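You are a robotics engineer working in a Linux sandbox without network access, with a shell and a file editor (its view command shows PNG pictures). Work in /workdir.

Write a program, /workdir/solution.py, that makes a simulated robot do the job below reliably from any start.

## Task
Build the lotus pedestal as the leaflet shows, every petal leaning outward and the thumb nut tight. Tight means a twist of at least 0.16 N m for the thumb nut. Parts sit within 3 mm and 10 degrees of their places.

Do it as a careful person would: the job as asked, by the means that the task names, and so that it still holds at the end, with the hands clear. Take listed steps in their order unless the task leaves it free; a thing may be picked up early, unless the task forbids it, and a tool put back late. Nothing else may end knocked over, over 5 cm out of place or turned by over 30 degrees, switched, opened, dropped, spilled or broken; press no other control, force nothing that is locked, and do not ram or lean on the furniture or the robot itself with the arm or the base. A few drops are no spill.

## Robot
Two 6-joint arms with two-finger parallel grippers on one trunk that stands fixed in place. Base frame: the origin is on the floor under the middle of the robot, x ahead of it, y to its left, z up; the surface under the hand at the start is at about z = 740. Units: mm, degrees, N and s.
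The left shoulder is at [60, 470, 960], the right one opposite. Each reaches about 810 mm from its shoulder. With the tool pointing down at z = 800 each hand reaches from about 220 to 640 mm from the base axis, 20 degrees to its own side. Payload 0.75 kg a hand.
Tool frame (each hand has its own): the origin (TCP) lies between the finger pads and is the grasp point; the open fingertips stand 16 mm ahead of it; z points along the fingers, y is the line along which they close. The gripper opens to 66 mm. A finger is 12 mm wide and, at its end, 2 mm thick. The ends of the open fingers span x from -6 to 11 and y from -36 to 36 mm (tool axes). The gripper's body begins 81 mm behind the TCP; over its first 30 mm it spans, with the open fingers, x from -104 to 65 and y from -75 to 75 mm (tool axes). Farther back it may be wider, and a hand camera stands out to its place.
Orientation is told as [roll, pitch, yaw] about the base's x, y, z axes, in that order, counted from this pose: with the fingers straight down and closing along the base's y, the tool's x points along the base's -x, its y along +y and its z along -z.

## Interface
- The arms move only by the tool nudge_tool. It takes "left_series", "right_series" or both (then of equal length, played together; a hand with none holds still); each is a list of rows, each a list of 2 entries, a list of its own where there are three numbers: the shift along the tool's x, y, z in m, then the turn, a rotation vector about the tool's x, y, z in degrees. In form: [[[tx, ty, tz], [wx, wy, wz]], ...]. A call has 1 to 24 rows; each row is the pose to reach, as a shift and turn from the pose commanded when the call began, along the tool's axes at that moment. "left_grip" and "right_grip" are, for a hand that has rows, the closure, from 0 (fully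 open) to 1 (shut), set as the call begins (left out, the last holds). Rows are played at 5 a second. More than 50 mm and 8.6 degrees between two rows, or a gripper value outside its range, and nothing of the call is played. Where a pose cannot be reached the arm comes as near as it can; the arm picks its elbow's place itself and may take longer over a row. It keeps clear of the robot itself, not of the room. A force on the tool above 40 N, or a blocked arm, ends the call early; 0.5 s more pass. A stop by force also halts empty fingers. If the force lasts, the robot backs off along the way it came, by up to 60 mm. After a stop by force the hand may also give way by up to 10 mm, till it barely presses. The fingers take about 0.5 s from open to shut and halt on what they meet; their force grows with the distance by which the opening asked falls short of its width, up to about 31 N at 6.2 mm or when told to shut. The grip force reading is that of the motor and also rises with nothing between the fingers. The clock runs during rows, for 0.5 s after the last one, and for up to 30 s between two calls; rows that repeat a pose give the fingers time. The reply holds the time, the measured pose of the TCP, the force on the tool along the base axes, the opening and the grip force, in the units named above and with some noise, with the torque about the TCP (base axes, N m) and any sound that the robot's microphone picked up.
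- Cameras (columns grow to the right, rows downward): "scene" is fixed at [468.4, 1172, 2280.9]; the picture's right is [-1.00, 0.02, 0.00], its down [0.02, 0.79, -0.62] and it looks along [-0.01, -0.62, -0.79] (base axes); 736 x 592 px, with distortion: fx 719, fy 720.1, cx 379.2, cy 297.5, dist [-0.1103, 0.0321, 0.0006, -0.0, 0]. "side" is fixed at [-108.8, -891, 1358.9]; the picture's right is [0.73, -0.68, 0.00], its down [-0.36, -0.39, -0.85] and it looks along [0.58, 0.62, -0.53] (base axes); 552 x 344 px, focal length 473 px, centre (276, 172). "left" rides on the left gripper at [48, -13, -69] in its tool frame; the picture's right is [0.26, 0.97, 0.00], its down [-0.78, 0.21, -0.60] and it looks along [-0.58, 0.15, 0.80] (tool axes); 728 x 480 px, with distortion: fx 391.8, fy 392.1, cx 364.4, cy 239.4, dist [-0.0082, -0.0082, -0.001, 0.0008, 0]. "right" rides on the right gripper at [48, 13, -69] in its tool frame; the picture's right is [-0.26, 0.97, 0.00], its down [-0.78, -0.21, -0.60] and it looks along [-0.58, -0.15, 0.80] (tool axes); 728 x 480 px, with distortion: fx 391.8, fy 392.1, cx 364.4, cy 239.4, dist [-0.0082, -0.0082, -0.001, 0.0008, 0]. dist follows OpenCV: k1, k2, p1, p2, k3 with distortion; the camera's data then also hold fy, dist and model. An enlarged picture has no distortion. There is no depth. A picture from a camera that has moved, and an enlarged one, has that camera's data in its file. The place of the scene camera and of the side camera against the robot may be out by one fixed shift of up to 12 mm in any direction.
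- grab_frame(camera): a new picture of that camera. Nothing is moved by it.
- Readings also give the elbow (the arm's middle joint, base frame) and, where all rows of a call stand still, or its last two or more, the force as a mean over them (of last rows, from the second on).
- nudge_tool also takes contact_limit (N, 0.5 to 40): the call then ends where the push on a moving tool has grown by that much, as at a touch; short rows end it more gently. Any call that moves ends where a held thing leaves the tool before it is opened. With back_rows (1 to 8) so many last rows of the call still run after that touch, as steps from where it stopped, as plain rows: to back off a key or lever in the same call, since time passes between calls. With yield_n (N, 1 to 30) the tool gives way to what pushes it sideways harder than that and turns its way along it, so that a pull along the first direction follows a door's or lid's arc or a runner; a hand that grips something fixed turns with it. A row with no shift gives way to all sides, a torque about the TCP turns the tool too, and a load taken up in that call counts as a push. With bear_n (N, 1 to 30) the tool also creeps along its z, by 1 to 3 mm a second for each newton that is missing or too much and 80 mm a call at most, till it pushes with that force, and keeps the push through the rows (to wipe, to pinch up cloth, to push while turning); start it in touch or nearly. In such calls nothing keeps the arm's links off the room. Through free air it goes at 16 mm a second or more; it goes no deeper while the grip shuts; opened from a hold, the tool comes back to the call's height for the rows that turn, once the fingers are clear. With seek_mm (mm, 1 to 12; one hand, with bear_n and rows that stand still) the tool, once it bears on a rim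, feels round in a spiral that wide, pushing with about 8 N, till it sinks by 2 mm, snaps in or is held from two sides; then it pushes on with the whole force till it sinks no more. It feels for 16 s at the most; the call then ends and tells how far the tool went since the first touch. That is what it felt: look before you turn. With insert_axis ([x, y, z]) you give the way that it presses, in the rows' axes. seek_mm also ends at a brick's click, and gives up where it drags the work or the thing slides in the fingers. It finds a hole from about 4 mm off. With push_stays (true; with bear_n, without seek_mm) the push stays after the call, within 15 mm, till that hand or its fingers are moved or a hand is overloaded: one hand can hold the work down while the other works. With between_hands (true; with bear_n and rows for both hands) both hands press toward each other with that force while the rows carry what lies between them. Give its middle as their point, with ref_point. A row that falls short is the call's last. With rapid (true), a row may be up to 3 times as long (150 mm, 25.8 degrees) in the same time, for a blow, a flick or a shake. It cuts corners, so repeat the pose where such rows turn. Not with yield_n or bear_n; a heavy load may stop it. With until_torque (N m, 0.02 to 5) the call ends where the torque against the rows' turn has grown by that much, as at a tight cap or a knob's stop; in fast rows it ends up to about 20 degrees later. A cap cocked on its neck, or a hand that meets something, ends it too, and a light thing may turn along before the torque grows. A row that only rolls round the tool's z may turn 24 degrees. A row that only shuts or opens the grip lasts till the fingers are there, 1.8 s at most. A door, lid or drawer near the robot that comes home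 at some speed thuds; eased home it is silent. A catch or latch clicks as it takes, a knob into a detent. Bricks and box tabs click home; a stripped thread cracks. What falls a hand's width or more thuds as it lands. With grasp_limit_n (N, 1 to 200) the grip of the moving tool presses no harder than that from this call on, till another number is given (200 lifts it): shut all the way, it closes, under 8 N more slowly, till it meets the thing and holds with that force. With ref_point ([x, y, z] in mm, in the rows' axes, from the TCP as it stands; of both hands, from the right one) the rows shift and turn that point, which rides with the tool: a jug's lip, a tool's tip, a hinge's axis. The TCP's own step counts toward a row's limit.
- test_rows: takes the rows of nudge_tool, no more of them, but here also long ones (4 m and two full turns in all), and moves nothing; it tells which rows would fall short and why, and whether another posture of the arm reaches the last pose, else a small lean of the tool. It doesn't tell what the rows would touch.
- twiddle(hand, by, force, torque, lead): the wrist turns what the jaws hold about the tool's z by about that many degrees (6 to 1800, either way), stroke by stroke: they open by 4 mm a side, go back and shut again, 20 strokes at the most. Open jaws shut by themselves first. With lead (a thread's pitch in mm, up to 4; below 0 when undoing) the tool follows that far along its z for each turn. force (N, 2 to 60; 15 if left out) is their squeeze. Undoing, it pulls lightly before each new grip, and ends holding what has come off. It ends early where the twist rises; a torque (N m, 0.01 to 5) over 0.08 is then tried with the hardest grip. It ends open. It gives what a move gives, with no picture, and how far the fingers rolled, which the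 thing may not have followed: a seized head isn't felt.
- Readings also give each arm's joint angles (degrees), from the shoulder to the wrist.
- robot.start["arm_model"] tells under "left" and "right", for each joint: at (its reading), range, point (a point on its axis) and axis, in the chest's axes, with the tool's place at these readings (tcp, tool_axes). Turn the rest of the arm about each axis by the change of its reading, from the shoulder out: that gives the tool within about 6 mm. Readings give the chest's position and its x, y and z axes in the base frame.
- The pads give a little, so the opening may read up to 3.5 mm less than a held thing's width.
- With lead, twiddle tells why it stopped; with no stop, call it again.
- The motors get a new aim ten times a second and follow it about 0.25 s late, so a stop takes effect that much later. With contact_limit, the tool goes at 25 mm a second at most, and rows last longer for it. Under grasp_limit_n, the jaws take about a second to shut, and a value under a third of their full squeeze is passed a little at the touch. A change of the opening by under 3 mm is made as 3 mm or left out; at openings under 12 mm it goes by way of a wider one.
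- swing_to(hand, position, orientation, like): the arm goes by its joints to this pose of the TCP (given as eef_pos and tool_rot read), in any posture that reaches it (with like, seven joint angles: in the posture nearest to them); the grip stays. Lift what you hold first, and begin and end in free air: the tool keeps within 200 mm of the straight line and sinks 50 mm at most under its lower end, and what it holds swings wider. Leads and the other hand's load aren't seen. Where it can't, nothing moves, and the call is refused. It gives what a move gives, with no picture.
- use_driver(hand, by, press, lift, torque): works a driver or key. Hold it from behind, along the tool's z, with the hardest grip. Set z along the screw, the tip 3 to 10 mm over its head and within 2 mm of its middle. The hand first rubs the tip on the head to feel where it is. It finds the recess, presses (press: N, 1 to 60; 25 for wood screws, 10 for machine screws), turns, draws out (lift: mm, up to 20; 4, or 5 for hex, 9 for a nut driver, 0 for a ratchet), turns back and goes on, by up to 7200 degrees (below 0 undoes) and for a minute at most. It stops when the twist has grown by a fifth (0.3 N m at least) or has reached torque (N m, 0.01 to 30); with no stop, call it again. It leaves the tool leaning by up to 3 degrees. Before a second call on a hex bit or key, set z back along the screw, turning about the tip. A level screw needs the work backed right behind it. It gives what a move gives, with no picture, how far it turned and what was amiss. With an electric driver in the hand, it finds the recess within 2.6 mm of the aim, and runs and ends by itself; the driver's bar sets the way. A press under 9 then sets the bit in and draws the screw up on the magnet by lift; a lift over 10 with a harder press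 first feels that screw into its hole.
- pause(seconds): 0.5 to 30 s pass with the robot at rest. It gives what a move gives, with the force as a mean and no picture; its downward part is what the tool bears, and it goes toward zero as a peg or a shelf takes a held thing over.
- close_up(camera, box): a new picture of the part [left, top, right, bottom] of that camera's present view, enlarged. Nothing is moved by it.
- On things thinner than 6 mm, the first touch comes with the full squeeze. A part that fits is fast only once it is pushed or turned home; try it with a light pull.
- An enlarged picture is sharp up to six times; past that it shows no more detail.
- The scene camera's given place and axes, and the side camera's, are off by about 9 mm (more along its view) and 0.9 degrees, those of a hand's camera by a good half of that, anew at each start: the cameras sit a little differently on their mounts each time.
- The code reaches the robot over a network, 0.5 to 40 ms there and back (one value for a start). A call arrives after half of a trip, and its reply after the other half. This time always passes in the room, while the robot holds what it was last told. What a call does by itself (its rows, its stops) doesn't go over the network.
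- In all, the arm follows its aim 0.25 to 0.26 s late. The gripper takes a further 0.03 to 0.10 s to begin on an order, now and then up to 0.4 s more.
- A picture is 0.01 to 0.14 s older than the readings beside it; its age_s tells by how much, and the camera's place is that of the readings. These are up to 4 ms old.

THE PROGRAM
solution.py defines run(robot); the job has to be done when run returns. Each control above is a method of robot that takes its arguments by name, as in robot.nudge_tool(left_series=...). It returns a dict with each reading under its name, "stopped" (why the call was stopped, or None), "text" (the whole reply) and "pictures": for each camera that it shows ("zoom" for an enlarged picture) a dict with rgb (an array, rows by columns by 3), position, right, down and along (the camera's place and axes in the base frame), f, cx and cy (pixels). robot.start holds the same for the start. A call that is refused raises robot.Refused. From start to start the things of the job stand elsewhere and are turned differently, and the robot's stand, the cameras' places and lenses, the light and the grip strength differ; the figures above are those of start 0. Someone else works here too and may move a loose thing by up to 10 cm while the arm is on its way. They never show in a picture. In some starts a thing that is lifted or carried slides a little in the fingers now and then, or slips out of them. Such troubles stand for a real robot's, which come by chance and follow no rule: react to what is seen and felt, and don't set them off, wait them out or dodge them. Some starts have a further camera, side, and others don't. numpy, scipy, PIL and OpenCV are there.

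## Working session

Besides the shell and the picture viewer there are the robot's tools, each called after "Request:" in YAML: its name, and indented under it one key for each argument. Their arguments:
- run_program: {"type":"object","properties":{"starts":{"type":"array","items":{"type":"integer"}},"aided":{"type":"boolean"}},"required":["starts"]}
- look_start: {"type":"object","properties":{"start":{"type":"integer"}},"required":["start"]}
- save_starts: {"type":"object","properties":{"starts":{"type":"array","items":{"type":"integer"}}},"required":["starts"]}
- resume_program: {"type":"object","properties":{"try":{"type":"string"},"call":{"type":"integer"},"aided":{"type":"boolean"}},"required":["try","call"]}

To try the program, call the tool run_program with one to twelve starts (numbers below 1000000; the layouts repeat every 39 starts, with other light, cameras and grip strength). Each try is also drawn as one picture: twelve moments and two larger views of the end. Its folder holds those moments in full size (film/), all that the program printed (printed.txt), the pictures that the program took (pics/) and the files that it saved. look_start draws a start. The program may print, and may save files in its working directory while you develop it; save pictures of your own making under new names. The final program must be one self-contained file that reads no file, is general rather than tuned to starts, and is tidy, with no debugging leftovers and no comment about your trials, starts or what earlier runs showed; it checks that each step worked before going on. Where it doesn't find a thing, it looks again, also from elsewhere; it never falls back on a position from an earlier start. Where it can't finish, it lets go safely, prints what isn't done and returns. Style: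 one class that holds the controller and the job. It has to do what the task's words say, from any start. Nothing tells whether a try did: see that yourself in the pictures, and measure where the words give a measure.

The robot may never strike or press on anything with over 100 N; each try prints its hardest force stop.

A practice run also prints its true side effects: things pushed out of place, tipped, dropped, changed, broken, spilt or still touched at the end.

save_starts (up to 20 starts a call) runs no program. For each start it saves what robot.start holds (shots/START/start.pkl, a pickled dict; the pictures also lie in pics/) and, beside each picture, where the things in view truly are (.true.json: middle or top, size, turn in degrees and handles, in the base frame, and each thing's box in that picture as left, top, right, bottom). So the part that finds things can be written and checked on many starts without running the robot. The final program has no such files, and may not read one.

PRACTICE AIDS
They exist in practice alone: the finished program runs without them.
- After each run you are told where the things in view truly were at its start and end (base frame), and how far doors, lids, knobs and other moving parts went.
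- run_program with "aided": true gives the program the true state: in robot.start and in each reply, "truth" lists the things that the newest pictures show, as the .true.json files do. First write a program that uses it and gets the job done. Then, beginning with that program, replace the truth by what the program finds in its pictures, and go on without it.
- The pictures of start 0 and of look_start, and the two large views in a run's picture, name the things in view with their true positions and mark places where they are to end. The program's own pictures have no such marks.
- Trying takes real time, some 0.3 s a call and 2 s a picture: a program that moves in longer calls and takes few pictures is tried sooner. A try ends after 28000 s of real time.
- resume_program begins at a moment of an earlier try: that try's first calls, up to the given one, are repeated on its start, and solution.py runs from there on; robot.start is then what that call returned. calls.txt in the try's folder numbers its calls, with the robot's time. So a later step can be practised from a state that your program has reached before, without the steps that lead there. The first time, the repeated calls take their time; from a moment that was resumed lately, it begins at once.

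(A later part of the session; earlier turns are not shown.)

```bash
cd /workdir && cat src/b_vision.py && cat w/dev.py && cat w/m_base.py
```

```text
# ---------------------------------------------------------------- shapes

def loft(rings, closed=False):
    """Vertices and triangles of a skin over counter-clockwise rings, from the bottom up.

    A closed skin returns to its first ring, which leaves a bore; else both ends get a lid.
    """
    rings = np.asarray(rings, float)
    count, n = rings.shape[:2]
    k = np.arange(n)
    faces = []
    for i in range(count if closed else count - 1):
        a, b = i * n + k, i * n + (k + 1) % n
        c, d = (i + 1) % count * n + (k + 1) % n, (i + 1) % count * n + k
        faces += [np.c_[a, b, c], np.c_[a, c, d]]
    points = rings.reshape(-1, 3)
    if not closed:
        points = np.vstack([points, rings[0].mean(0), rings[-1].mean(0)])
        top = (count - 1) * n
        faces += [np.c_[(k + 1) % n, k, np.full(n, count * n)],
                  np.c_[top + k, top + (k + 1) % n, np.full(n, count * n + 1)]]
    return points, np.vstack(faces)


def circle(radius, z, n=36):
    angle = np.arange(n) * 2 * np.pi / n
    return np.c_[radius * np.cos(angle), radius * np.sin(angle), np.full(n, z)]


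def hexagon(across_flats, z, n=6, yaw=0.0):
    """A hexagon with a flat toward yaw, as a ring of n points."""
    angle = np.arange(n) * 360.0 / n + (30.0 + yaw if n == 6 else 0.0)
    radius = across_flats / 2 / np.cos(np.radians(wrap(angle - yaw, 60)))
    return np.c_[radius * np.cos(np.radians(angle)), radius * np.sin(np.radians(angle)), np.full(n, z)]


def rectangle(x, y, z):
    return np.array([[-x, -y, 2 * z], [x, -y, 2 * z], [x, y, 2 * z], [-x, y, 2 * z]]) / 2


def block(low, high):
    low, high = np.array(low, float), np.array(high, float)
    size, middle = high - low, (low + high) / 2 * [1, 1, 0]
    return loft([rectangle(size[0], size[1], z) + middle for z in (low[2], high[2])])


def patch(corners):
    """A flat four-sided mark, such as the mouth of a slot."""
    return np.asarray(corners, float), np.array([[0, 1, 2], [0, 2, 3]])


class Shape:
    """A triangle mesh that knows which of its edges show from a given place."""

    def __init__(self, *pieces, crease=40.0):
        offsets = np.cumsum([0] + [len(points) for points, _ in pieces])
        self.points = np.vstack([points for points, _ in pieces])
        self.faces = np.vstack([faces + k for (_, faces), k in zip(pieces, offsets)])
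        a, b, c = self.points[self.faces.T]
        normals = np.cross(b - a, c - a)
        self.normals = normals / np.maximum(np.linalg.norm(normals, axis=1), 1e-9)[:, None]
        self.levels = (self.normals * a).sum(1)
        sides = {}
        for index, (i, j, k) in enumerate(self.faces.tolist()):
            for pair in ((i, j), (j, k), (k, i)):
                sides[pair] = index
        rows = np.array([(i, j, face, sides.get((j, i), face)) for (i, j), face in sides.items()
                         if i < j or (j, i) not in sides])
        self.edges, self.beside = rows[:, :2], rows[:, 2:]
        bend = (self.normals[rows[:, 2]] * self.normals[rows[:, 3]]).sum(1)
        self.sharp = (bend < np.cos(np.radians(crease))) | (rows[:, 2] == rows[:, 3])

    def facing(self, eye):
        return self.normals @ eye > self.levels

    def outline(self, eye):
        """Edges that show, and which are rims; a rim runs with the body on its left."""
        front = self.facing(eye)[self.beside]
        rim = front[:, 0] != front[:, 1]
        shown = rim | (self.sharp & front[:, 0])
        edges = np.where(front[:, :1], self.edges, self.edges[:, ::-1])
        return edges[shown], rim[shown]


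# ---------------------------------------------------------------- pictures

class Fit:
    """A shape's pose as found in a picture, and how well the picture bears it out."""

    def __init__(self, pose, support=0.0, count=0, spread=None):
        self.pose, self.support, self.count = pose, support, count
        self.spread = np.eye(6) * 1e4 if spread is None else spread


class View:
    """A picture without distortion, with the pose of its camera."""

    def __init__(self, rgb, f, cx, cy, pose):
        self.rgb, self.f, self.middle, self.pose = rgb, f, np.array([cx, cy]), pose
        self.size = np.array(rgb.shape[1::-1])
        self.smooth = cv2.GaussianBlur(rgb.astype(np.float32), (0, 0), 1.0)
        self._slopes = None

    def project(self, points):
        local = carry(inverse(self.pose), points)
        return self.middle + self.f * local[..., :2] / np.maximum(local[..., 2:], 1.0)

    def on_plane(self, pixels, height):
        """Where the rays through these pixels meet a level plane."""
        pixels = np.asarray(pixels, float)
        rays = np.concatenate([(pixels - self.middle) / self.f, np.ones_like(pixels[..., :1])], -1)
        rays = rays @ self.pose[:3, :3].T
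        eye = self.pose[:3, 3]
        return eye + rays * (height - eye[2]) / np.minimum(rays[..., 2:], -1e-3)

    def inside(self, pixels, margin=2):
        return ((pixels > margin) & (pixels < self.size - 1 - margin)).all(-1)

    def hidden(self, points, bodies):
        """Which points lie behind any of the (shape, pose) bodies."""
        eye = self.pose[:3, 3]
        rays = (points - eye).astype(np.float32)
        limit = 1 + 0.35 / np.linalg.norm(rays, axis=1)[:, None]
        covered = np.zeros(len(points), bool)
        pixels = self.project(points)
        for shape, pose in bodies:
            faces = shape.faces[shape.facing(carry(inverse(pose), eye))]
            corners = carry(pose, shape.points)
            flat = self.project(corners)
            near = ~covered & ((pixels >= flat.min(0)) & (pixels <= flat.max(0))).all(1)
            if not near.any() or not len(faces):
                continue
            a, b, c = (corners - eye)[faces.T]
            duals = np.array([np.cross(b, c), np.cross(c, a), np.cross(a, b)])
            volume = np.minimum((duals[0] * a).sum(1), -1e-9)
            u, v, w = (rays[near] @ (dual / volume[:, None]).T.astype(np.float32) for dual in duals)
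            covered[near] = ((np.minimum(np.minimum(u, v), w) >= 0) & (u + v + w > limit[near])).any(1)
        return covered

    def samples(self, shape, pose, others=(), most=260, self_hiding=True):
        """Points on the shape's visible edges, with their pixels and outward normals there."""
        edges, rim = shape.outline(carry(inverse(pose), self.pose[:3, 3]))
        corners = carry(pose, shape.points)
        ahead = (corners - self.pose[:3, 3]) @ self.pose[:3, 2] > 8
        keep = ahead[edges].all(1)
        edges, rim = edges[keep], rim[keep]
        flat = self.project(corners)
        run = flat[edges[:, 1]] - flat[edges[:, 0]]
        length = np.maximum(np.linalg.norm(run, axis=1), 1e-6)
        total = np.cumsum(np.minimum(length, self.size[0]))
        marks = np.zeros(0)
        if len(total):
            marks = np.arange(1.0, total[-1], max(3.0, total[-1] / (2 * most)))
        index = np.searchsorted(total, marks)
        part = (1 - (total[index] - marks) / np.minimum(length[index], self.size[0]))[:, None]
        points = corners[edges[index, 0]] * (1 - part) + corners[edges[index, 1]] * part
        pixels = self.project(points)
        keep = self.inside(pixels)
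        keep[keep] = ~self.hidden(points[keep], [*others] + [(shape, pose)] * self_hiding)
        index = index[keep]
        normals = np.c_[-run[index, 1], run[index, 0]] / length[index, None]
        self.last = (edges[index], part[keep])
        return points[keep], pixels[keep], normals, rim[index]

    def profiles(self, pixels, normals, reach):
        """Colours along each normal, from -reach to +reach pixels."""
        line = pixels[:, None] + normals[:, None] * np.arange(-reach, reach + 1)[None, :, None]
        along = (normals[:, ::-1] * [1, -1])[:, None]
        return sum(cv2.remap(self.smooth, (line + along * k).astype(np.float32), None, cv2.INTER_LINEAR,
                             borderMode=cv2.BORDER_REPLICATE) for k in (-2, 0, 2)) / 3

    def edges_across(self, pixels, normals, reach, tint=None, rim=None, most=4):
        """Offsets and weights of the likeliest edges that cross each normal.

        With a tint, a rim counts less where what lies inside it has another colour.
        """
        colours = self.profiles(pixels, normals, reach + 4)
        slope = colours[:, 2:] - colours[:, :-2]
        hue = slope - colours[:, 1:-1] * (slope.sum(2) / (colours[:, 1:-1].sum(2) + 30))[..., None]
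        size = np.sqrt((slope ** 2).sum(2) + 4 * (hue ** 2).sum(2))
        left, here, right = size[:, 2:-4], size[:, 3:-3], size[:, 4:-2]
        contrast = here / (colours[:, 4:-4].mean(2) + 25)
        weight = np.where((here >= left) & (here > right), np.clip((contrast - 0.04) / 0.2, 0, 1), 0)
        weight = weight * np.sqrt(here / (cv2.dilate(here, np.ones((1, 9), np.uint8)) + 1e-6))
        if tint is not None:
            inner, outer = tint(colours[:, 1:-7]), tint(colours[:, 7:-1])
            weight = np.where(rim[:, None], weight * (0.1 + 0.9 * inner) * (1 - 0.6 * outer), weight)
        offset = np.arange(-reach, reach + 1) + (right - left) / np.maximum(4 * here - 2 * (left + right), 1e-6)
        best = np.argsort(-weight * np.exp(-(np.arange(-reach, reach + 1) / reach) ** 2), axis=1)[:, :most]
        return np.take_along_axis(offset, best, 1), np.take_along_axis(weight, best, 1)

    def pixel_rates(self, points, normals, origin):
        """Pixels along the normals for each mm and degree of a step about origin."""
        local = carry(inverse(self.pose), points)
        pull = np.c_[normals, -(normals * local[:, :2]).sum(1) / local[:, 2]] * self.f / local[:, 2:]
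        pull = pull @ self.pose[:3, :3].T
        return np.c_[pull, np.radians(np.cross(points - origin, pull))]

    def slide(self, shape, pose, reach, others=()):
        """The pose, moved sideways by up to reach mm to where its edges match best, and the match."""
        _, pixels, normals, _ = self.samples(shape, pose, others, most=130)
        if len(pixels) < 12:
            return pose, 0.0
        if self._slopes is None:
            self._slopes = self._oriented_edges()
        scale = self.f / (carry(inverse(self.pose), pose[:3, 3])[2])
        r = int(np.clip(reach * abs(scale) / 2, 2, 80))
        kind = np.round(np.arctan2(normals[:, 1], normals[:, 0]) * 8 / np.pi).astype(int) % 8
        score = np.zeros((2 * r + 1, 2 * r + 1), np.float32)
        for (column, row), k in zip((pixels / 2).astype(int) + 80, kind):
            score += self._slopes[k][row - r:row + r + 1, column - r:column + r + 1]
        row, column = np.unravel_index(score.argmax(), score.shape)
        sideways = self.pose[:3, :2] @ (np.array([column - r, row - r]) * 2 / scale)
        return shift(sideways) @ pose, float(score.max() / len(pixels))

    def _oriented_edges(self):
        """For eight directions: how near each place is to an edge that faces that way (half size)."""
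        small = cv2.resize(self.smooth, None, fx=0.5, fy=0.5, interpolation=cv2.INTER_AREA)
        logs = np.log(small + 25)
        layers = np.dstack([logs.mean(2), 2 * (logs[..., 0] - logs[..., 1]), logs[..., 1] - logs[..., 2]])
        dx, dy = (cv2.Sobel(layers, cv2.CV_32F, *order, scale=0.25) for order in ((1, 0), (0, 1)))
        sizes = [np.sqrt(((dx * np.float32(np.cos(a)) + dy * np.float32(np.sin(a))) ** 2).sum(2))
                 for a in np.arange(8) * np.pi / 8]
        maps = []
        for k in range(8):
            clear = np.clip((sizes[k] - 1.5 * sizes[(k + 4) % 8] - 0.03) / 0.2, 0, 1)
            wide = cv2.GaussianBlur(cv2.dilate(clear, np.ones((3, 3), np.uint8)), (0, 0), 1.2)
            maps.append(np.pad(wide - cv2.blur(wide, (21, 21)) / 2, 81))
        return maps

    def fit(self, shape, pose, slack, others=(), tint=None, reaches=(16, 8, 4), expected=None):
        """Draws the shape's edges onto the picture's.

        slack is how far the pose may be from the expected one: six standard deviations (mm and
        degrees along the base axes), or their covariance.
        """
        expected = pose if expected is None else expected
        slack = np.asarray(slack, float)
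        prior = np.linalg.inv(np.diag(slack ** 2) if slack.ndim == 1 else slack)
        for reach in reaches:
            points, pixels, normals, rim = self.samples(shape, pose, others, most=260 if reach < 6 else 150)
            if len(points) < 12:
                return Fit(pose)
            offsets, weights = self.edges_across(pixels, normals, reach, tint, rim)
            rates = self.pixel_rates(points, normals, pose[:3, 3])
            drift, step = step_between(expected, pose), np.zeros(6)
            for sigma in np.geomspace(reach / 2, max(reach / 7, 0.7), 7):
                miss = offsets - (rates @ step)[:, None]
                belief = weights * np.exp(-0.5 * (miss / sigma) ** 2)
                belief /= belief.sum(1, keepdims=True) + 0.15
                trust = min(1.0, 100 / len(points)) / max(sigma, 1.0) ** 2
                stiffness = trust * (rates.T * belief.sum(1)) @ rates + prior
                step += np.linalg.solve(stiffness, trust * rates.T @ (belief * miss).sum(1) - prior @ (drift + step))
            pose = moved(pose, step)
        miss = offsets - (rates @ step)[:, None]
        hits = (np.minimum(2 * weights, 1) * np.exp(-0.5 * (miss / 1.2) ** 2)).max(1)
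        return Fit(pose, float(hits.mean()), len(points), np.linalg.inv(stiffness))


import sys,json,pickle,glob,time
for f in ('a_geom','b_vision'): exec(open(f'/workdir/src/{f}.py').read())
np.set_printoptions(precision=2,suppress=True,linewidth=160)
def loadview(path):
    j=json.load(open(path[:-4]+'.json')); rgb=cv2.imread(path)[:,:,::-1].copy()
    if 'dist' in j:
        K=np.array([[j['f'],0,j['cx']],[0,j['fy'],j['cy']],[0,0,1]]); K2=K.copy(); K2[1,1]=j['f']
        rgb=cv2.undistort(rgb,K,np.array(j['dist'],float),None,K2)
    v=View(rgb,j['f'],j['cx'],j['cy'],frame(j['position'],j['along'],j['right'])); v.path=path; v.j=j
    return v
def draw(v,bodies,others=(),img=None,col=(0,255,255)):
    img=v.rgb[:,:,::-1].copy() if img is None else img
    for i,(s,p) in enumerate(bodies):
        _,px,n,rim=v.samples(s,p,[b for k,b in enumerate(bodies) if k!=i]+list(others),most=500)
        for u,r in zip(px,rim): cv2.circle(img,(int(u[0]*16),int(u[1]*16)),12,col if r else (255,255,0),-1,cv2.LINE_AA,4)
    return img
def sheet(out,ims,cols,sc=1.0):
    H=max(i.shape[0] for i in ims); W=max(i.shape[1] for i in ims); T=[]
    for i in ims:
        t=np.zeros((H,W,3),np.uint8); t[:i.shape[0],:i.shape[1]]=i
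        T.append(cv2.resize(t,None,fx=sc,fy=sc,interpolation=cv2.INTER_AREA if sc<1 else cv2.INTER_CUBIC))
    while len(T)%cols: T.append(np.zeros_like(T[0]))
    cv2.imwrite(out,np.vstack([np.hstack(T[i:i+cols]) for i in range(0,len(T),cols)]))
def label(img,t,y=22,sc=0.7):
    cv2.putText(img,t,(4,y),0,sc,(0,0,0),4); cv2.putText(img,t,(4,y),0,sc,(255,255,255),1); return img
def things(r): t=r['truth']; return t['things'] if isinstance(t,dict) else t
def runpics(d):
    """pairs (log entry, picture path, last readings)"""
    L=pickle.load(open(d+'/log.pkl','rb')); ps=[p for p in sorted(glob.glob(d+'/pics/*.png')) if '/000_' not in p]
    out=[]; st={}
    for r in L:
        if 'left_eef_pos' in r: st=r
        else: out.append((r,ps[len(out)],st))
    return out
def fitdims(make,par,sig,items,tint=None,rounds=(10,6,4,4,3),slack=(8,8,8,3,3,5),extra=None):
    """joint fit of shape parameters and poses; items=[view,pose,others]"""
    par=np.array(par,float); p0=par.copy(); sig=np.array(sig,float); n=len(par)
    E=[it[1].copy() for it in items]
    for reach in rounds:
        S=make(par); dV=[(make(par+np.eye(n)[k]*0.01).points-S.points)/0.01 for k in range(n)]
        D=[]
        for it in items:
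            v,pose,oth=it[:3]
            pts,px,nm,rim=v.samples(S,pose,oth,most=600); e,t=v.last
            off,w=v.edges_across(px,nm,reach,tint,rim); J=v.pixel_rates(pts,nm,pose[:3,3])
            Jp=np.array([(((d[e[:,0]]*(1-t)+d[e[:,1]]*t)@pose[:3,:3].T)*J[:,:3]).sum(1) for d in dV]).T
            D.append((off,w,J,Jp))
        x=np.zeros(n+6*len(items))
        for sg in np.geomspace(reach/2,max(reach/6,0.7),7):
            H=np.zeros((len(x),len(x))); g=np.zeros(len(x)); sup=[]
            H[:n,:n]=np.diag(1/sig**2); g[:n]=-(par+x[:n]-p0)/sig**2
            if extra is not None:
                r0=extra(par+x[:n]); A=np.array([(extra(par+x[:n]+np.eye(n)[k]*0.01)-r0)/0.01 for k in range(n)]).T
                H[:n,:n]+=A.T@A; g[:n]-=A.T@r0
            for i,(off,w,J,Jp) in enumerate(D):
                idx=np.r_[0:n,n+6*i:n+6*i+6]; A=np.c_[Jp,J]
                miss=off-(A@x[idx])[:,None]; b=w*np.exp(-.5*(miss/sg)**2); sup.append((np.minimum(2*w,1)*np.exp(-.5*(miss/1.2)**2)).max(1).mean()); b/=b.sum(1,keepdims=True)+0.15
                tr=0.3/max(sg,1)**2
                H[np.ix_(idx,idx)]+=tr*(A.T*b.sum(1))@A; g[idx]+=tr*A.T@(b*miss).sum(1)
                k=idx[n:]; P=1/np.array(slack,float)**2; H[k,k]+=P; g[k]-=P*(step_between(E[i],items[i][1])+x[k])
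            x+=np.linalg.solve(H,g)
        par+=x[:n]
        for i,it in enumerate(items): it[1]=moved(it[1],x[n+6*i:n+6*i+6])
    return par,np.sqrt(np.diag(np.linalg.inv(H))[:n]),np.array(sup)
exec(open('/workdir/w/dev.py').read())
def make(p):
    a0,h0,c0,a1,h1,c1,af,zt,at,zs,rs,top=p
    return Shape(loft([hexagon(a0,0),hexagon(a0,h0-c0),hexagon(a0-2*c0,h0),hexagon(a1,h0),hexagon(a1,h1-c1),hexagon(a1-2*c1,h1)]),
      loft([hexagon(af,h1),hexagon(af,zt),hexagon(at,zs)]),loft([circle(rs,zs,12),circle(rs,top-1,12),circle(rs-1,top,12)]))
par=[149,12,2,131,24,2,16,178,10,190,3,209]
S=make(par); items=[]
for s in (3,36):
  for r,p,st in runpics(f'/workdir/runs/009_start{s}'):
    if 'cal' not in r: continue
    t=[t for t in things(st) if t['name']=='pedestal base'] or t
    v=loadview(p); P=upright([*t[0]['centre'][:2],740],t[0]['yaw'])
    t0=time.time(); P1,sc=v.slide(S,P,45); f=v.fit(S,P1,[20,20,20,4,4,6]); print(p[-13:],round(sc,2),round(f.support,2),step_between(P,f.pose),round(time.time()-t0,2))
    items.append([v,f.pose,()])
    if len(items)>=8: break
  break
sheet('/workdir/w/a.png',[draw(v,[(S,p)]) for v,p,_ in items[:6]],3,0.9)
```

```bash
cd /workdir && cat w/base0.py && cat w/lib.py w/mont.py && cat solution.py | tail -80
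```

```text
import numpy as np, cv2, time, pickle, os
from scipy.spatial.transform import Rotation as Rot
R0=np.diag([-1.,1,-1])
def rpy2R(r): return Rot.from_euler('xyz',r,degrees=True).as_matrix()@R0
def R2rpy(R): return Rot.from_matrix(R@R0.T).as_euler('xyz',degrees=True)
def unit(v): v=np.asarray(v,float); return v/np.linalg.norm(v)
def rv(v): return Rot.from_rotvec(np.radians(v)).as_matrix()
def tv(R): return np.degrees(Rot.from_matrix(R).as_rotvec())
CAM={'left':(np.array([48,-13,-69.]),np.array([[0.26,0.97,0],[-0.78,0.21,-0.6],[-0.58,0.15,0.8]]).T),
     'right':(np.array([48,13,-69.]),np.array([[-0.26,0.97,0],[-0.78,-0.21,-0.6],[-0.58,-0.15,0.8]]).T)}
class B:
    def __init__(s,robot):
        s.r=robot; s.st=dict(robot.start); s.log=[]; s.n=0
    def up(s,r):
        s.n+=1
        s.st.update({k:v for k,v in r.items() if k!='pictures'}); s.log.append({k:v for k,v in r.items() if k not in('pictures',)}); return r
    def pose(s,h): return np.array(s.st[h+'_eef_pos']),rpy2R(s.st[h+'_tool_rot'])
    def move(s,h,p,R,step=40,grip=None,**kw):
        p0,Rc=s.pose(h)
        d=Rc.T@(np.asarray(p,float)-p0); w=tv(Rc.T@R)
        n=int(max(1,np.ceil(np.linalg.norm(d)/step),np.ceil(np.linalg.norm(w)/8)))
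        if n>24:
            s.move(h,p0+Rc@d/2,Rc@rv(w/2),step,grip,**kw); return s.move(h,p,R,step,grip,**kw)
        rows=[[list(map(float,d*i/n/1000)),list(map(float,w*i/n))] for i in range(1,n+1)]
        a={h+'_series':rows}
        if grip is not None: a[h+'_grip']=grip
        return s.up(s.r.nudge_tool(**a,**kw))
    def go(s,h,p,R,it=2,**kw):
        for i in range(it): r=s.move(h,p,R,**kw)
        return r
    def grip(s,h,c,**kw): return s.up(s.r.nudge_tool(**{h+'_series':[[[0,0,0],[0,0,0]]]*3,h+'_grip':c},**kw))
    def pic(s,c):
        r=s.up(s.r.grab_frame(camera=c)); return r['pictures'][c]
    def zoom(s,c,box):
        r=s.up(s.r.close_up(camera=c,box=[int(v) for v in box])); return r['pictures']['zoom']
    def proj(s,p,X):
        d=np.asarray(X,float)-p['position']; z=d@p['along']
        return np.array([p['cx']+p['f']*(d@p['right'])/z,p['cy']+p['f']*(d@p['down'])/z]),z
    def zoomat(s,c,p,X,size):
        u,z=s.proj(p,X); H,W=p['rgb'].shape[:2]
        hh=max(size/2*p['f']/z,H/12); hw=hh*W/H
        u[0]=np.clip(u[0],hw,W-hw);u[1]=np.clip(u[1],hh,H-hh)
        return s.zoom(c,[u[0]-hw,u[1]-hh,u[0]+hw,u[1]+hh])
SG={'left':-1,'right':1}
LO=np.array([-175,-104,2,-175,-105,-175.]); HI=np.array([175,70,178,175,126,175.])
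L1=np.hypot(300,60); A1=np.degrees(np.arctan2(60,300)); L2=300.; L3=199.7
def Rz(a): a=np.radians(a); c,s=np.cos(a),np.sin(a); return np.array([[c,-s,0],[s,c,0],[0,0,1.]])
def Ry(a): a=np.radians(a); c,s=np.cos(a),np.sin(a); return np.array([[c,0,s],[0,1,0],[-s,0,c]])
def Rx(a): a=np.radians(a); c,s=np.cos(a),np.sin(a); return np.array([[1,0,0],[0,c,-s],[0,s,c]])
def fk(h,q):
    s=SG[h]; S=np.array([60,-470*s,960.]); A=Rz(s*q[0])
    E=S+A@Ry(q[1]+A1)[:,2]*L1; F=A@Ry(q[1]+q[2]); W=E+F[:,2]*L2
    R=F@Rz(s*q[3])@Ry(q[4])@Rz(s*q[5]); return W+R[:,2]*L3,R
def ik(h,p,R,m=3):
    s=SG[h]; S=np.array([60,-470*s,960.]); W=np.asarray(p)-R[:,2]*L3-S
    az=np.degrees(np.arctan2(W[1],W[0])); r=np.hypot(W[0],W[1]); d=np.hypot(r,W[2])
    c=(d*d-L1*L1-L2*L2)/(2*L1*L2)
    if abs(c)>0.995: return []
    b=np.arccos(c); a=np.arctan2(r,W[2])-np.arctan2(L2*np.sin(b),L1+L2*np.cos(b))
    q2=np.degrees(a)-A1; q4=np.degrees(b)+A1
    M=(Rz(az)@Ry(q2+q4)).T@R; out=[]
    for sg in (1,-1):
        q6=sg*np.degrees(np.arccos(np.clip(M[2,2],-1,1)))
        q5=np.degrees(np.arctan2(sg*M[1,2],sg*M[0,2])); q7=np.degrees(np.arctan2(sg*M[2,1],-sg*M[2,0]))
        q=np.array([s*az,q2,q4,s*q5,q6,s*q7])
        if (q>LO+m).all() and (q<HI-m).all(): out.append(q)
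    return out
def q6(st,h): q=st[h+'_joint angles']; return np.array(q[:2]+q[3:])
def swing(s,h,p,R):
    qs=ik(h,p,R); q0=q6(s.st,h)
    q=min(qs,key=lambda q:np.abs(q-q0).sum())
    return s.up(s.r.swing_to(hand=h,position=[float(v) for v in p],orientation=[float(v) for v in R2rpy(R)],like=[float(v) for v in np.insert(q,2,0)]))
B.swing=swing
def viewpose(h,X,d,dist,q0,px=(364,110)):
    """tool pose whose camera sees X along direction d"""
    c,Rc=CAM[h]; ray=unit(Rc@unit([(px[0]-364)/392,(px[1]-240)/392,1])); d=unit(d)
    Ra=Rot.align_vectors([d],[ray])[0].as_matrix(); best=None
    for a in range(0,360,10):
        R=rv(d*a)@Ra; p=np.asarray(X,float)-d*dist-R@c
        low=min((p+R@np.array(v))[2] for v in ([0,36,16],[0,-36,16],[-104,75,-81],[-104,-75,-81],[65,75,-81],[65,-75,-81],[-104,0,-160]))
        if low<800: continue
        for q in ik(h,p,R,8):
            cost=np.abs(q-q0).sum()+ (200 if abs(q[4])<15 else 0)
            if best is None or cost<best[0]: best=(cost,p,R,q)
    return best
def jmove(s,h,q1,**kw):
    q0=q6(s.st,h); n=int(np.ceil(np.abs(q1-q0).max()/3.5))+1
    path=[fk(h,q0+(q1-q0)*i/n) for i in range(n+1)]
    for k in range(0,n,24):
        p0,Rc=s.pose(h) if k==0 else path[k]
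        rows=[[list(map(float,Rc.T@(p-p0)/1000)),list(map(float,tv(Rc.T@R)))] for p,R in path[k+1:k+25]]
        r=s.up(s.r.nudge_tool(**{h+'_series':rows},**kw))
        if r['stopped']: print('stopped',r['stopped'])
def jgo(s,h,p,R):
    q0=q6(s.st,h); qs=ik(h,p,R)
    if not qs: print('no ik',p); return False
    s.jmove(h,min(qs,key=lambda q:np.abs(q-q0).sum())); s.move(h,p,R); return True
B.jmove=jmove; B.jgo=jgo
def path(s,h,poses,**kw):
    p0,Rc=s.aim[h]
    rows=[[list(map(float,Rc.T@(p-p0)/1000)),list(map(float,tv(Rc.T@R)))] for p,R in poses]
    r=s.up(s.r.nudge_tool(**{h+'_series':rows},**kw)); s.aim[h]=poses[-1]
    s.log[-1]['poses']=poses; s.log[-1]['hand']=h
    if r['stopped']: print('stopped',r['stopped'])
def qpath(s,h,q1,step=3.5,hold=0):
    q0=s.qa[h]; n=int(np.ceil(np.abs(q1-q0).max()/step+1e-9))
    P=[fk(h,q0+(q1-q0)*i/n) for i in list(range(1,n+1))+[n]*hold]
    for k in range(0,len(P),24): s.path(h,P[k:k+24])
    s.qa[h]=q1; s.log[-1]['qa']=q1
def anchor(s,h,p,R):
    if not hasattr(s,'aim'): s.aim={}; s.qa={}
    p=np.array(p,float); s.swing(h,p,R); s.aim[h]=(p,R); s.qa[h]=min(ik(h,p,R),key=lambda q:np.abs(q-q6(s.st,h)).sum())
    s.log[-1]['qa']=s.qa[h]; s.log[-1]['hand']=h
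B.path=path; B.qpath=qpath; B.anchor=anchor
def things(r): t=r['truth']; return t['things'] if isinstance(t,dict) else t
def lookpose(h,X,dist,yaw,pitch,px=(364,110)):
    R=rpy2R([0,pitch,yaw]); c,Rc=CAM[h]
    ray=R@Rc@unit([(px[0]-364)/392,(px[1]-240)/392,1])
    return np.asarray(X,float)-ray*dist-R@c,R
import pickle, json, numpy as np, cv2
def load(s): return pickle.load(open(f'/workdir/shots/{s}/start.pkl','rb'))
def truth(s):
    out={}
    for c in ['scene','left','right','side']:
        try: t=json.load(open(f'/workdir/shots/{s}/pics/000_{c}.true.json'))
        except: continue
        for th in t['things']:
            out[(th['name'],tuple(th['centre']))]=th
    return list(out.values())
def save(p,rgb): cv2.imwrite(p,np.ascontiguousarray(rgb[:,:,::-1]))
import sys,cv2,numpy as np,glob
# mont.py out cols scale files...
out,cols,sc=sys.argv[1],int(sys.argv[2]),float(sys.argv[3]); fs=sys.argv[4:]
ims=[cv2.imread(f) for f in fs]
H=max(i.shape[0] for i in ims); W=max(i.shape[1] for i in ims)
T=[]
for f,i in zip(fs,ims):
    t=np.zeros((H,W,3),np.uint8); t[:i.shape[0],:i.shape[1]]=i
    t=cv2.resize(t,None,fx=sc,fy=sc,interpolation=cv2.INTER_AREA if sc<1 else cv2.INTER_CUBIC)
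    cv2.putText(t,f.split('/')[-1][:-4],(3,14),0,0.5,(0,255,255),1); T.append(t)
while len(T)%cols: T.append(np.zeros_like(T[0]))
cv2.imwrite(out,np.vstack([np.hstack(T[i:i+cols]) for i in range(0,len(T),cols)]))
        p0,Rc=s.pose(h) if k==0 else path[k]
        rows=[[list(map(float,Rc.T@(p-p0)/1000)),list(map(float,tv(Rc.T@R)))] for p,R in path[k+1:k+25]]
        r=s.up(s.r.nudge_tool(**{h+'_series':rows},**kw))
        if r['stopped']: print('stopped',r['stopped'])
def jgo(s,h,p,R):
    q0=q6(s.st,h); qs=ik(h,p,R)
    if not qs: print('no ik',p); return False
    s.jmove(h,min(qs,key=lambda q:np.abs(q-q0).sum())); s.move(h,p,R); return True
B.jmove=jmove; B.jgo=jgo
def path(s,h,poses,**kw):
    p0,Rc=s.aim[h]
    rows=[[list(map(float,Rc.T@(p-p0)/1000)),list(map(float,tv(Rc.T@R)))] for p,R in poses]
    r=s.up(s.r.nudge_tool(**{h+'_series':rows},**kw)); s.aim[h]=poses[-1]
    s.log[-1]['poses']=poses; s.log[-1]['hand']=h
    if r['stopped']: print('stopped',r['stopped'])
def qpath(s,h,q1,step=3.5,hold=0):
    q0=s.qa[h]; n=int(np.ceil(np.abs(q1-q0).max()/step+1e-9))
    P=[fk(h,q0+(q1-q0)*i/n) for i in list(range(1,n+1))+[n]*hold]
    for k in range(0,len(P),24): s.path(h,P[k:k+24])
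    s.qa[h]=q1; s.log[-1]['qa']=q1
def anchor(s,h,p,R):
    if not hasattr(s,'aim'): s.aim={}; s.qa={}
    p=np.array(p,float); s.swing(h,p,R); s.aim[h]=(p,R); s.qa[h]=min(ik(h,p,R),key=lambda q:np.abs(q-q6(s.st,h)).sum())
    s.log[-1]['qa']=s.qa[h]; s.log[-1]['hand']=h
B.path=path; B.qpath=qpath; B.anchor=anchor
def things(r): t=r['truth']; return t['things'] if isinstance(t,dict) else t
def lookpose(h,X,dist,yaw,pitch,px=(364,110)):
    R=rpy2R([0,pitch,yaw]); c,Rc=CAM[h]
    ray=R@Rc@unit([(px[0]-364)/392,(px[1]-240)/392,1])
    return np.asarray(X,float)-ray*dist-R@c,R
def run(robot):
    t0=time.time()
    b=B(robot)
    T={t['name']:t for t in things(robot.start)}
    base=np.array(T['pedestal base']['centre']); rng=np.random.default_rng(int(base[0]))
    for h in SG:
        b.go(h,b.pose(h)[0]*[1,1,0]+[0,0,1100],rpy2R([0,0,0]),it=1)
        b.anchor(h,[330,-420*SG[h],1080],rpy2R([0,0,0]))
    def qto(h,p,R):
        qs=[q for q in ik(h,p,R,6) if q[4]>12]
        if not qs: return False
        b.qpath(h,qs[0]); return True
    if abs(base[0]-387)<2:   # parts
        for n,sz in (('petal skirt',140),('ribbed bead',80),('narrow petal ring',80),('flower plate',110),('wide petal ring',120),('stamen collar',60),('seed pod',80)):
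            X=np.array(T[n]['centre']); h='left' if X[1]>0 else 'right'
            az=np.degrees(np.arctan2(X[1]+470*SG[h],X[0]-60))
            for pitch,dist,yaw in ((15,240,az),(-25,260,az+30*SG[h]*-1),(-10,240,az+70*SG[h]*-1)):
                p,R=lookpose(h,X,dist,yaw,pitch,px=(364,130))
                if qto(h,p,R):
                    pic=b.pic(h); b.zoomat(h,pic,X,sz); b.log[-1]['name']=n
    elif abs(base[0]-400)<2:   # lying petals
        for t in things(robot.start):
            X=np.array(t['centre']); h='left' if X[1]>0 else 'right'
            if t['name'][-5:]!='petal' or X[0]>500 or t['centre'][2]>747 or (h=='left' and X[1]<500): continue
            az=np.degrees(np.arctan2(X[1]+470*SG[h],X[0]-60))
            for pitch,dist,yaw in ((15,200,az),(-25,250,az+40),(-25,250,az-40),(0,200,az+90),(0,200,az-90),(-35,300,az),(0,200,az+150)):
                p,R=lookpose(h,X,dist,yaw,pitch,px=(364,130))
                if (h=='right' and p[1]>-180): continue
                if qto(h,p,R):
                    pic=b.pic(h); b.zoomat(h,pic,X,85); b.log[-1]['name']=t['name']; b.log[-1]['thing']=t
    else:
        for h in SG:
            az=np.degrees(np.arctan2(base[1]+470*SG[h],base[0]-60))
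            for k in range(40):
                if sum(1 for r in b.log if r.get('cal')==h)>=12: break
                p,R=lookpose(h,base*[1,1,0]+[0,0,820],rng.uniform(330,420),az+rng.uniform(-100,100),rng.uniform(-35,15),px=(364,130))
                R=R@Rx(rng.uniform(-10,10))
                if p[2]<1000 or not qto(h,p,R): continue
                b.pic(h); b.log[-1]['cal']=h
            qto(h,*lookpose(h,base*[1,1,0]+[0,0,820],340,az,-20,px=(364,130)))
            q=b.qa[h].copy()
            for k in range(50):
                dq=rng.uniform(-1,1,6)*[1.5,1.5,1.5,3,3,3]*(rng.random(6)<0.6)*rng.choice([0.4,1])
                q1=b.qa[h]+dq-0.15*(b.qa[h]-q)
                b.qpath(h,q1,step=10,hold=int(rng.choice([0,0,1,3])))
                if k<14: b.pic(h); b.log[-1]['small']=h
                if k%10==9: b.up(robot.pause(seconds=3))
            qto(h,[330,-420*SG[h],1080],rpy2R([0,0,0]))
    pickle.dump(b.log,open('log.pkl','wb'))
    print('end',time.time()-t0)
```

View /workdir/start0/pics/000_scene.png

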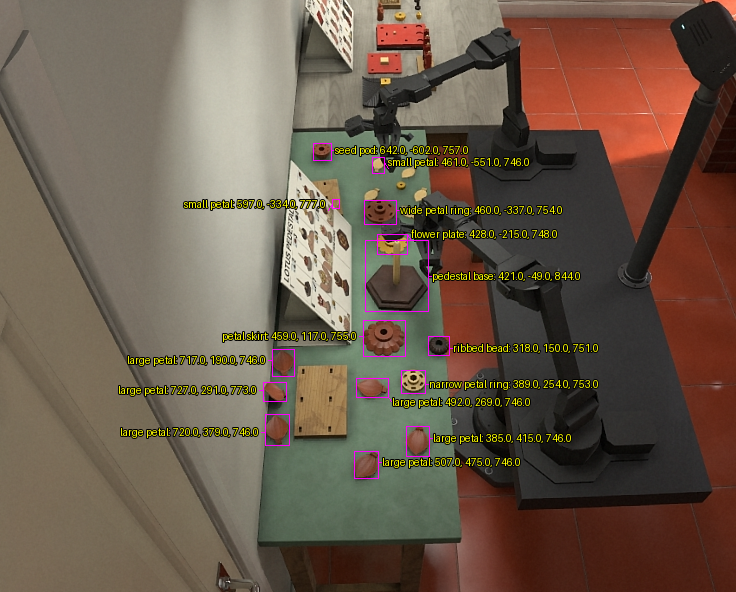

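```bash
cd /workdir && ls runs/009_start25/pics runs/009_start26/pics runs/005_start11/pics runs/007_start11/pics runs/008_start11/pics | tr '\n' ' ' && python3 w/mont.py w/a.png 4 0.6 $(ls runs/009_start25/pics/*zoom*.png | head -16)
```

```text
runs/005_start11/pics: 000_left.json 000_left.png 000_right.json 000_right.png 000_scene.json 000_scene.png 000_side.json 000_side.png 003_left.json 003_left.png 004_zoom.json 004_zoom.png 008_left.json 008_left.png 009_zoom.json 009_zoom.png 012_left.json 012_left.png 013_zoom.json 013_zoom.png 017_left.json 017_left.png 018_zoom.json 018_zoom.png 021_right.json 021_right.png 022_zoom.json 022_zoom.png 026_right.json 026_right.png 027_zoom.json 027_zoom.png 030_right.json 030_right.png 031_zoom.json 031_zoom.png 035_right.json 035_right.png 036_zoom.json 036_zoom.png 041_zoom.json 041_zoom.png  runs/007_start11/pics: 026_right.json 026_right.png 027_zoom.json 027_zoom.png 030_right.json 030_right.png 031_zoom.json 031_zoom.png 033_right.json 033_right.png 034_zoom.json 034_zoom.png 037_right.json 037_right.png 038_zoom.json 038_zoom.png 040_right.json 040_right.png 041_zoom.json 041_zoom.png 043_right.json 043_right.png 044_zoom.json 044_zoom.png 049_right.json 049_right.png 050_zoom.json 050_zoom.png 054_right.json 054_right.png 055_zoom.json 055_zoom.png 059_right.json 059_right.png 060_zoom.json 060_zoom.png 063_right.json 063_right.png 064_zoom.json 064_zoom.png  runs/008_start11/pics: 000_left.json 000_left.png 000_right.json 000_right.png 000_scene.json 000_scene.png 000_side.json 000_side.png 012_right.json 012_right.png 013_zoom.json 013_zoom.png 017_right.json 017_right.png 018_zoom.json 018_zoom.png 022_right.json 022_right.png 023_zoom.json 023_zoom.png 026_right.json 026_right.png 027_zoom.json 027_zoom.png 029_left.json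 029_left.png 032_left.json 032_left.png 034_left.json 034_left.png 036_left.json 036_left.png 038_left.json 038_left.png  runs/009_start25/pics: 000_left.json 000_left.png 000_right.json 000_right.png 000_scene.json 000_scene.png 000_side.json 000_side.png 007_left.json 007_left.png 008_zoom.json 008_zoom.png 012_left.json 012_left.png 013_zoom.json 013_zoom.png 019_left.json 019_left.png 020_zoom.json 020_zoom.png 026_left.json 026_left.png 027_zoom.json 027_zoom.png 033_left.json 033_left.png 034_zoom.json 034_zoom.png 038_left.json 038_left.png 039_zoom.json 039_zoom.png 043_left.json 043_left.png 044_zoom.json 044_zoom.png 047_right.json 047_right.png 048_zoom.json 048_zoom.png 052_right.json 052_right.png 053_zoom.json 053_zoom.png 059_right.json 059_right.png 060_zoom.json 060_zoom.png 066_right.json 066_right.png 067_zoom.json 067_zoom.png 073_right.json 073_right.png 074_zoom.json 074_zoom.png 076_right.json 076_right.png 077_zoom.json 077_zoom.png 082_right.json 082_right.png 083_zoom.json 083_zoom.png  runs/009_start26/pics: 000_left.json 000_left.png 000_right.json 000_right.png 000_scene.json 000_scene.png 000_side.json 000_side.png 007_left.json 007_left.png 008_zoom.json 008_zoom.png 011_left.json 011_left.png 012_zoom.json 012_zoom.png 014_left.json 014_left.png 015_zoom.json 015_zoom.png 019_left.json 019_left.png 020_zoom.json 020_zoom.png 023_left.json 023_left.png 024_zoom.json 024_zoom.png 026_left.json 026_left.png 027_zoom.json 027_zoom.png 031_left.json 031_left.png 032_zoom.json 032_zoom.png 035_left.json 035_left.png 036_zoom.json 036_zoom.png 038_left.json 038_left.png 039_zoom.json 039_zoom.png 042_right.json 042_right.png 043_zoom.json 043_zoom.png 045_right.json 045_right.png 046_zoom.json 046_zoom.png 049_right.json 049_right.png 050_zoom.json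 050_zoom.png 054_right.json 054_right.png 055_zoom.json 055_zoom.png 058_right.json 058_right.png 059_zoom.json 059_zoom.png 061_right.json 061_right.png 062_zoom.json 062_zoom.png 066_right.json 066_right.png 067_zoom.json 067_zoom.png 071_right.json 071_right.png 072_zoom.json 072_zoom.png 074_right.json 074_right.png 075_zoom.json 075_zoom.png 079_right.json 079_right.png 080_zoom.json 080_zoom.png 084_right.json 084_right.png 085_zoom.json 085_zoom.png 087_right.json 087_right.png 088_zoom.json 088_zoom.png 
```

View /workdir/w/a.png

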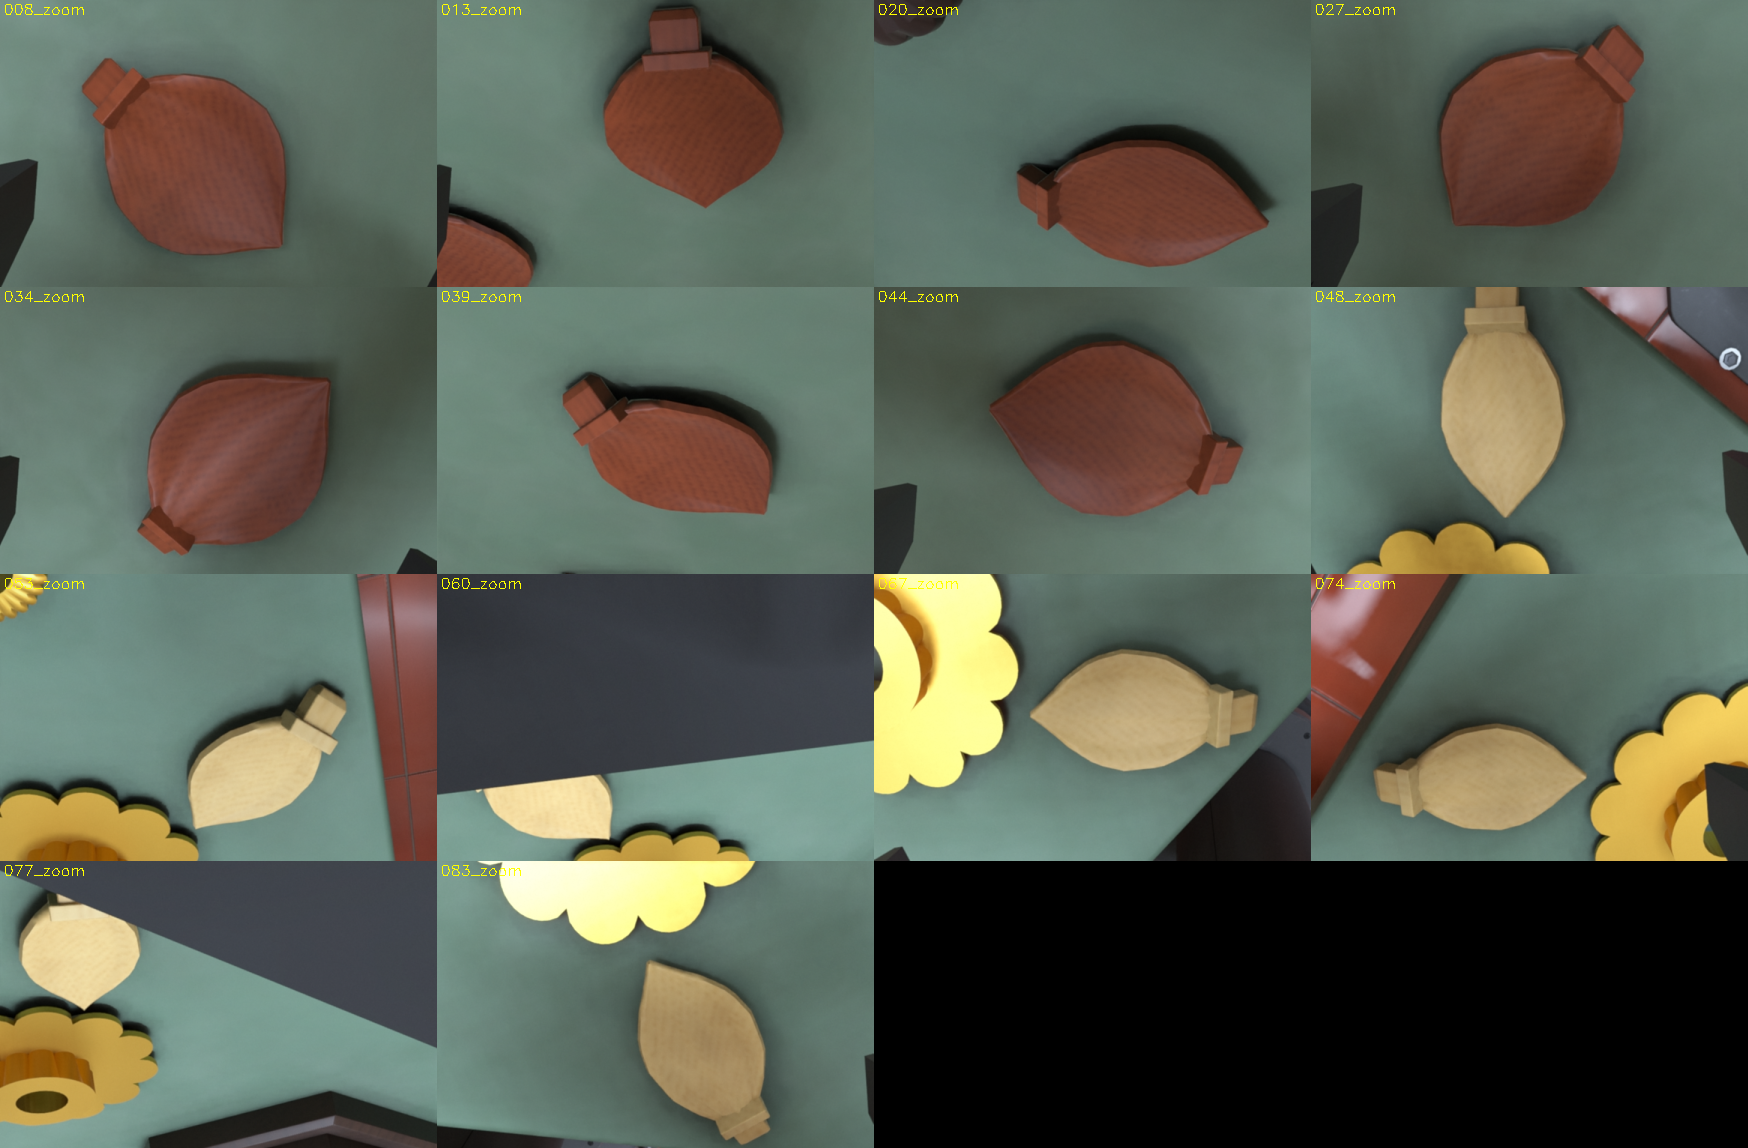

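```bash
cd /workdir && python3 w/mont.py w/b.png 4 0.6 $(ls runs/007_start11/pics/*zoom*.png) $(ls runs/008_start11/pics/*zoom*.png) runs/008_start11/pics/029_left.png runs/008_start11/pics/038_left.png
```

```text
(no output)
```

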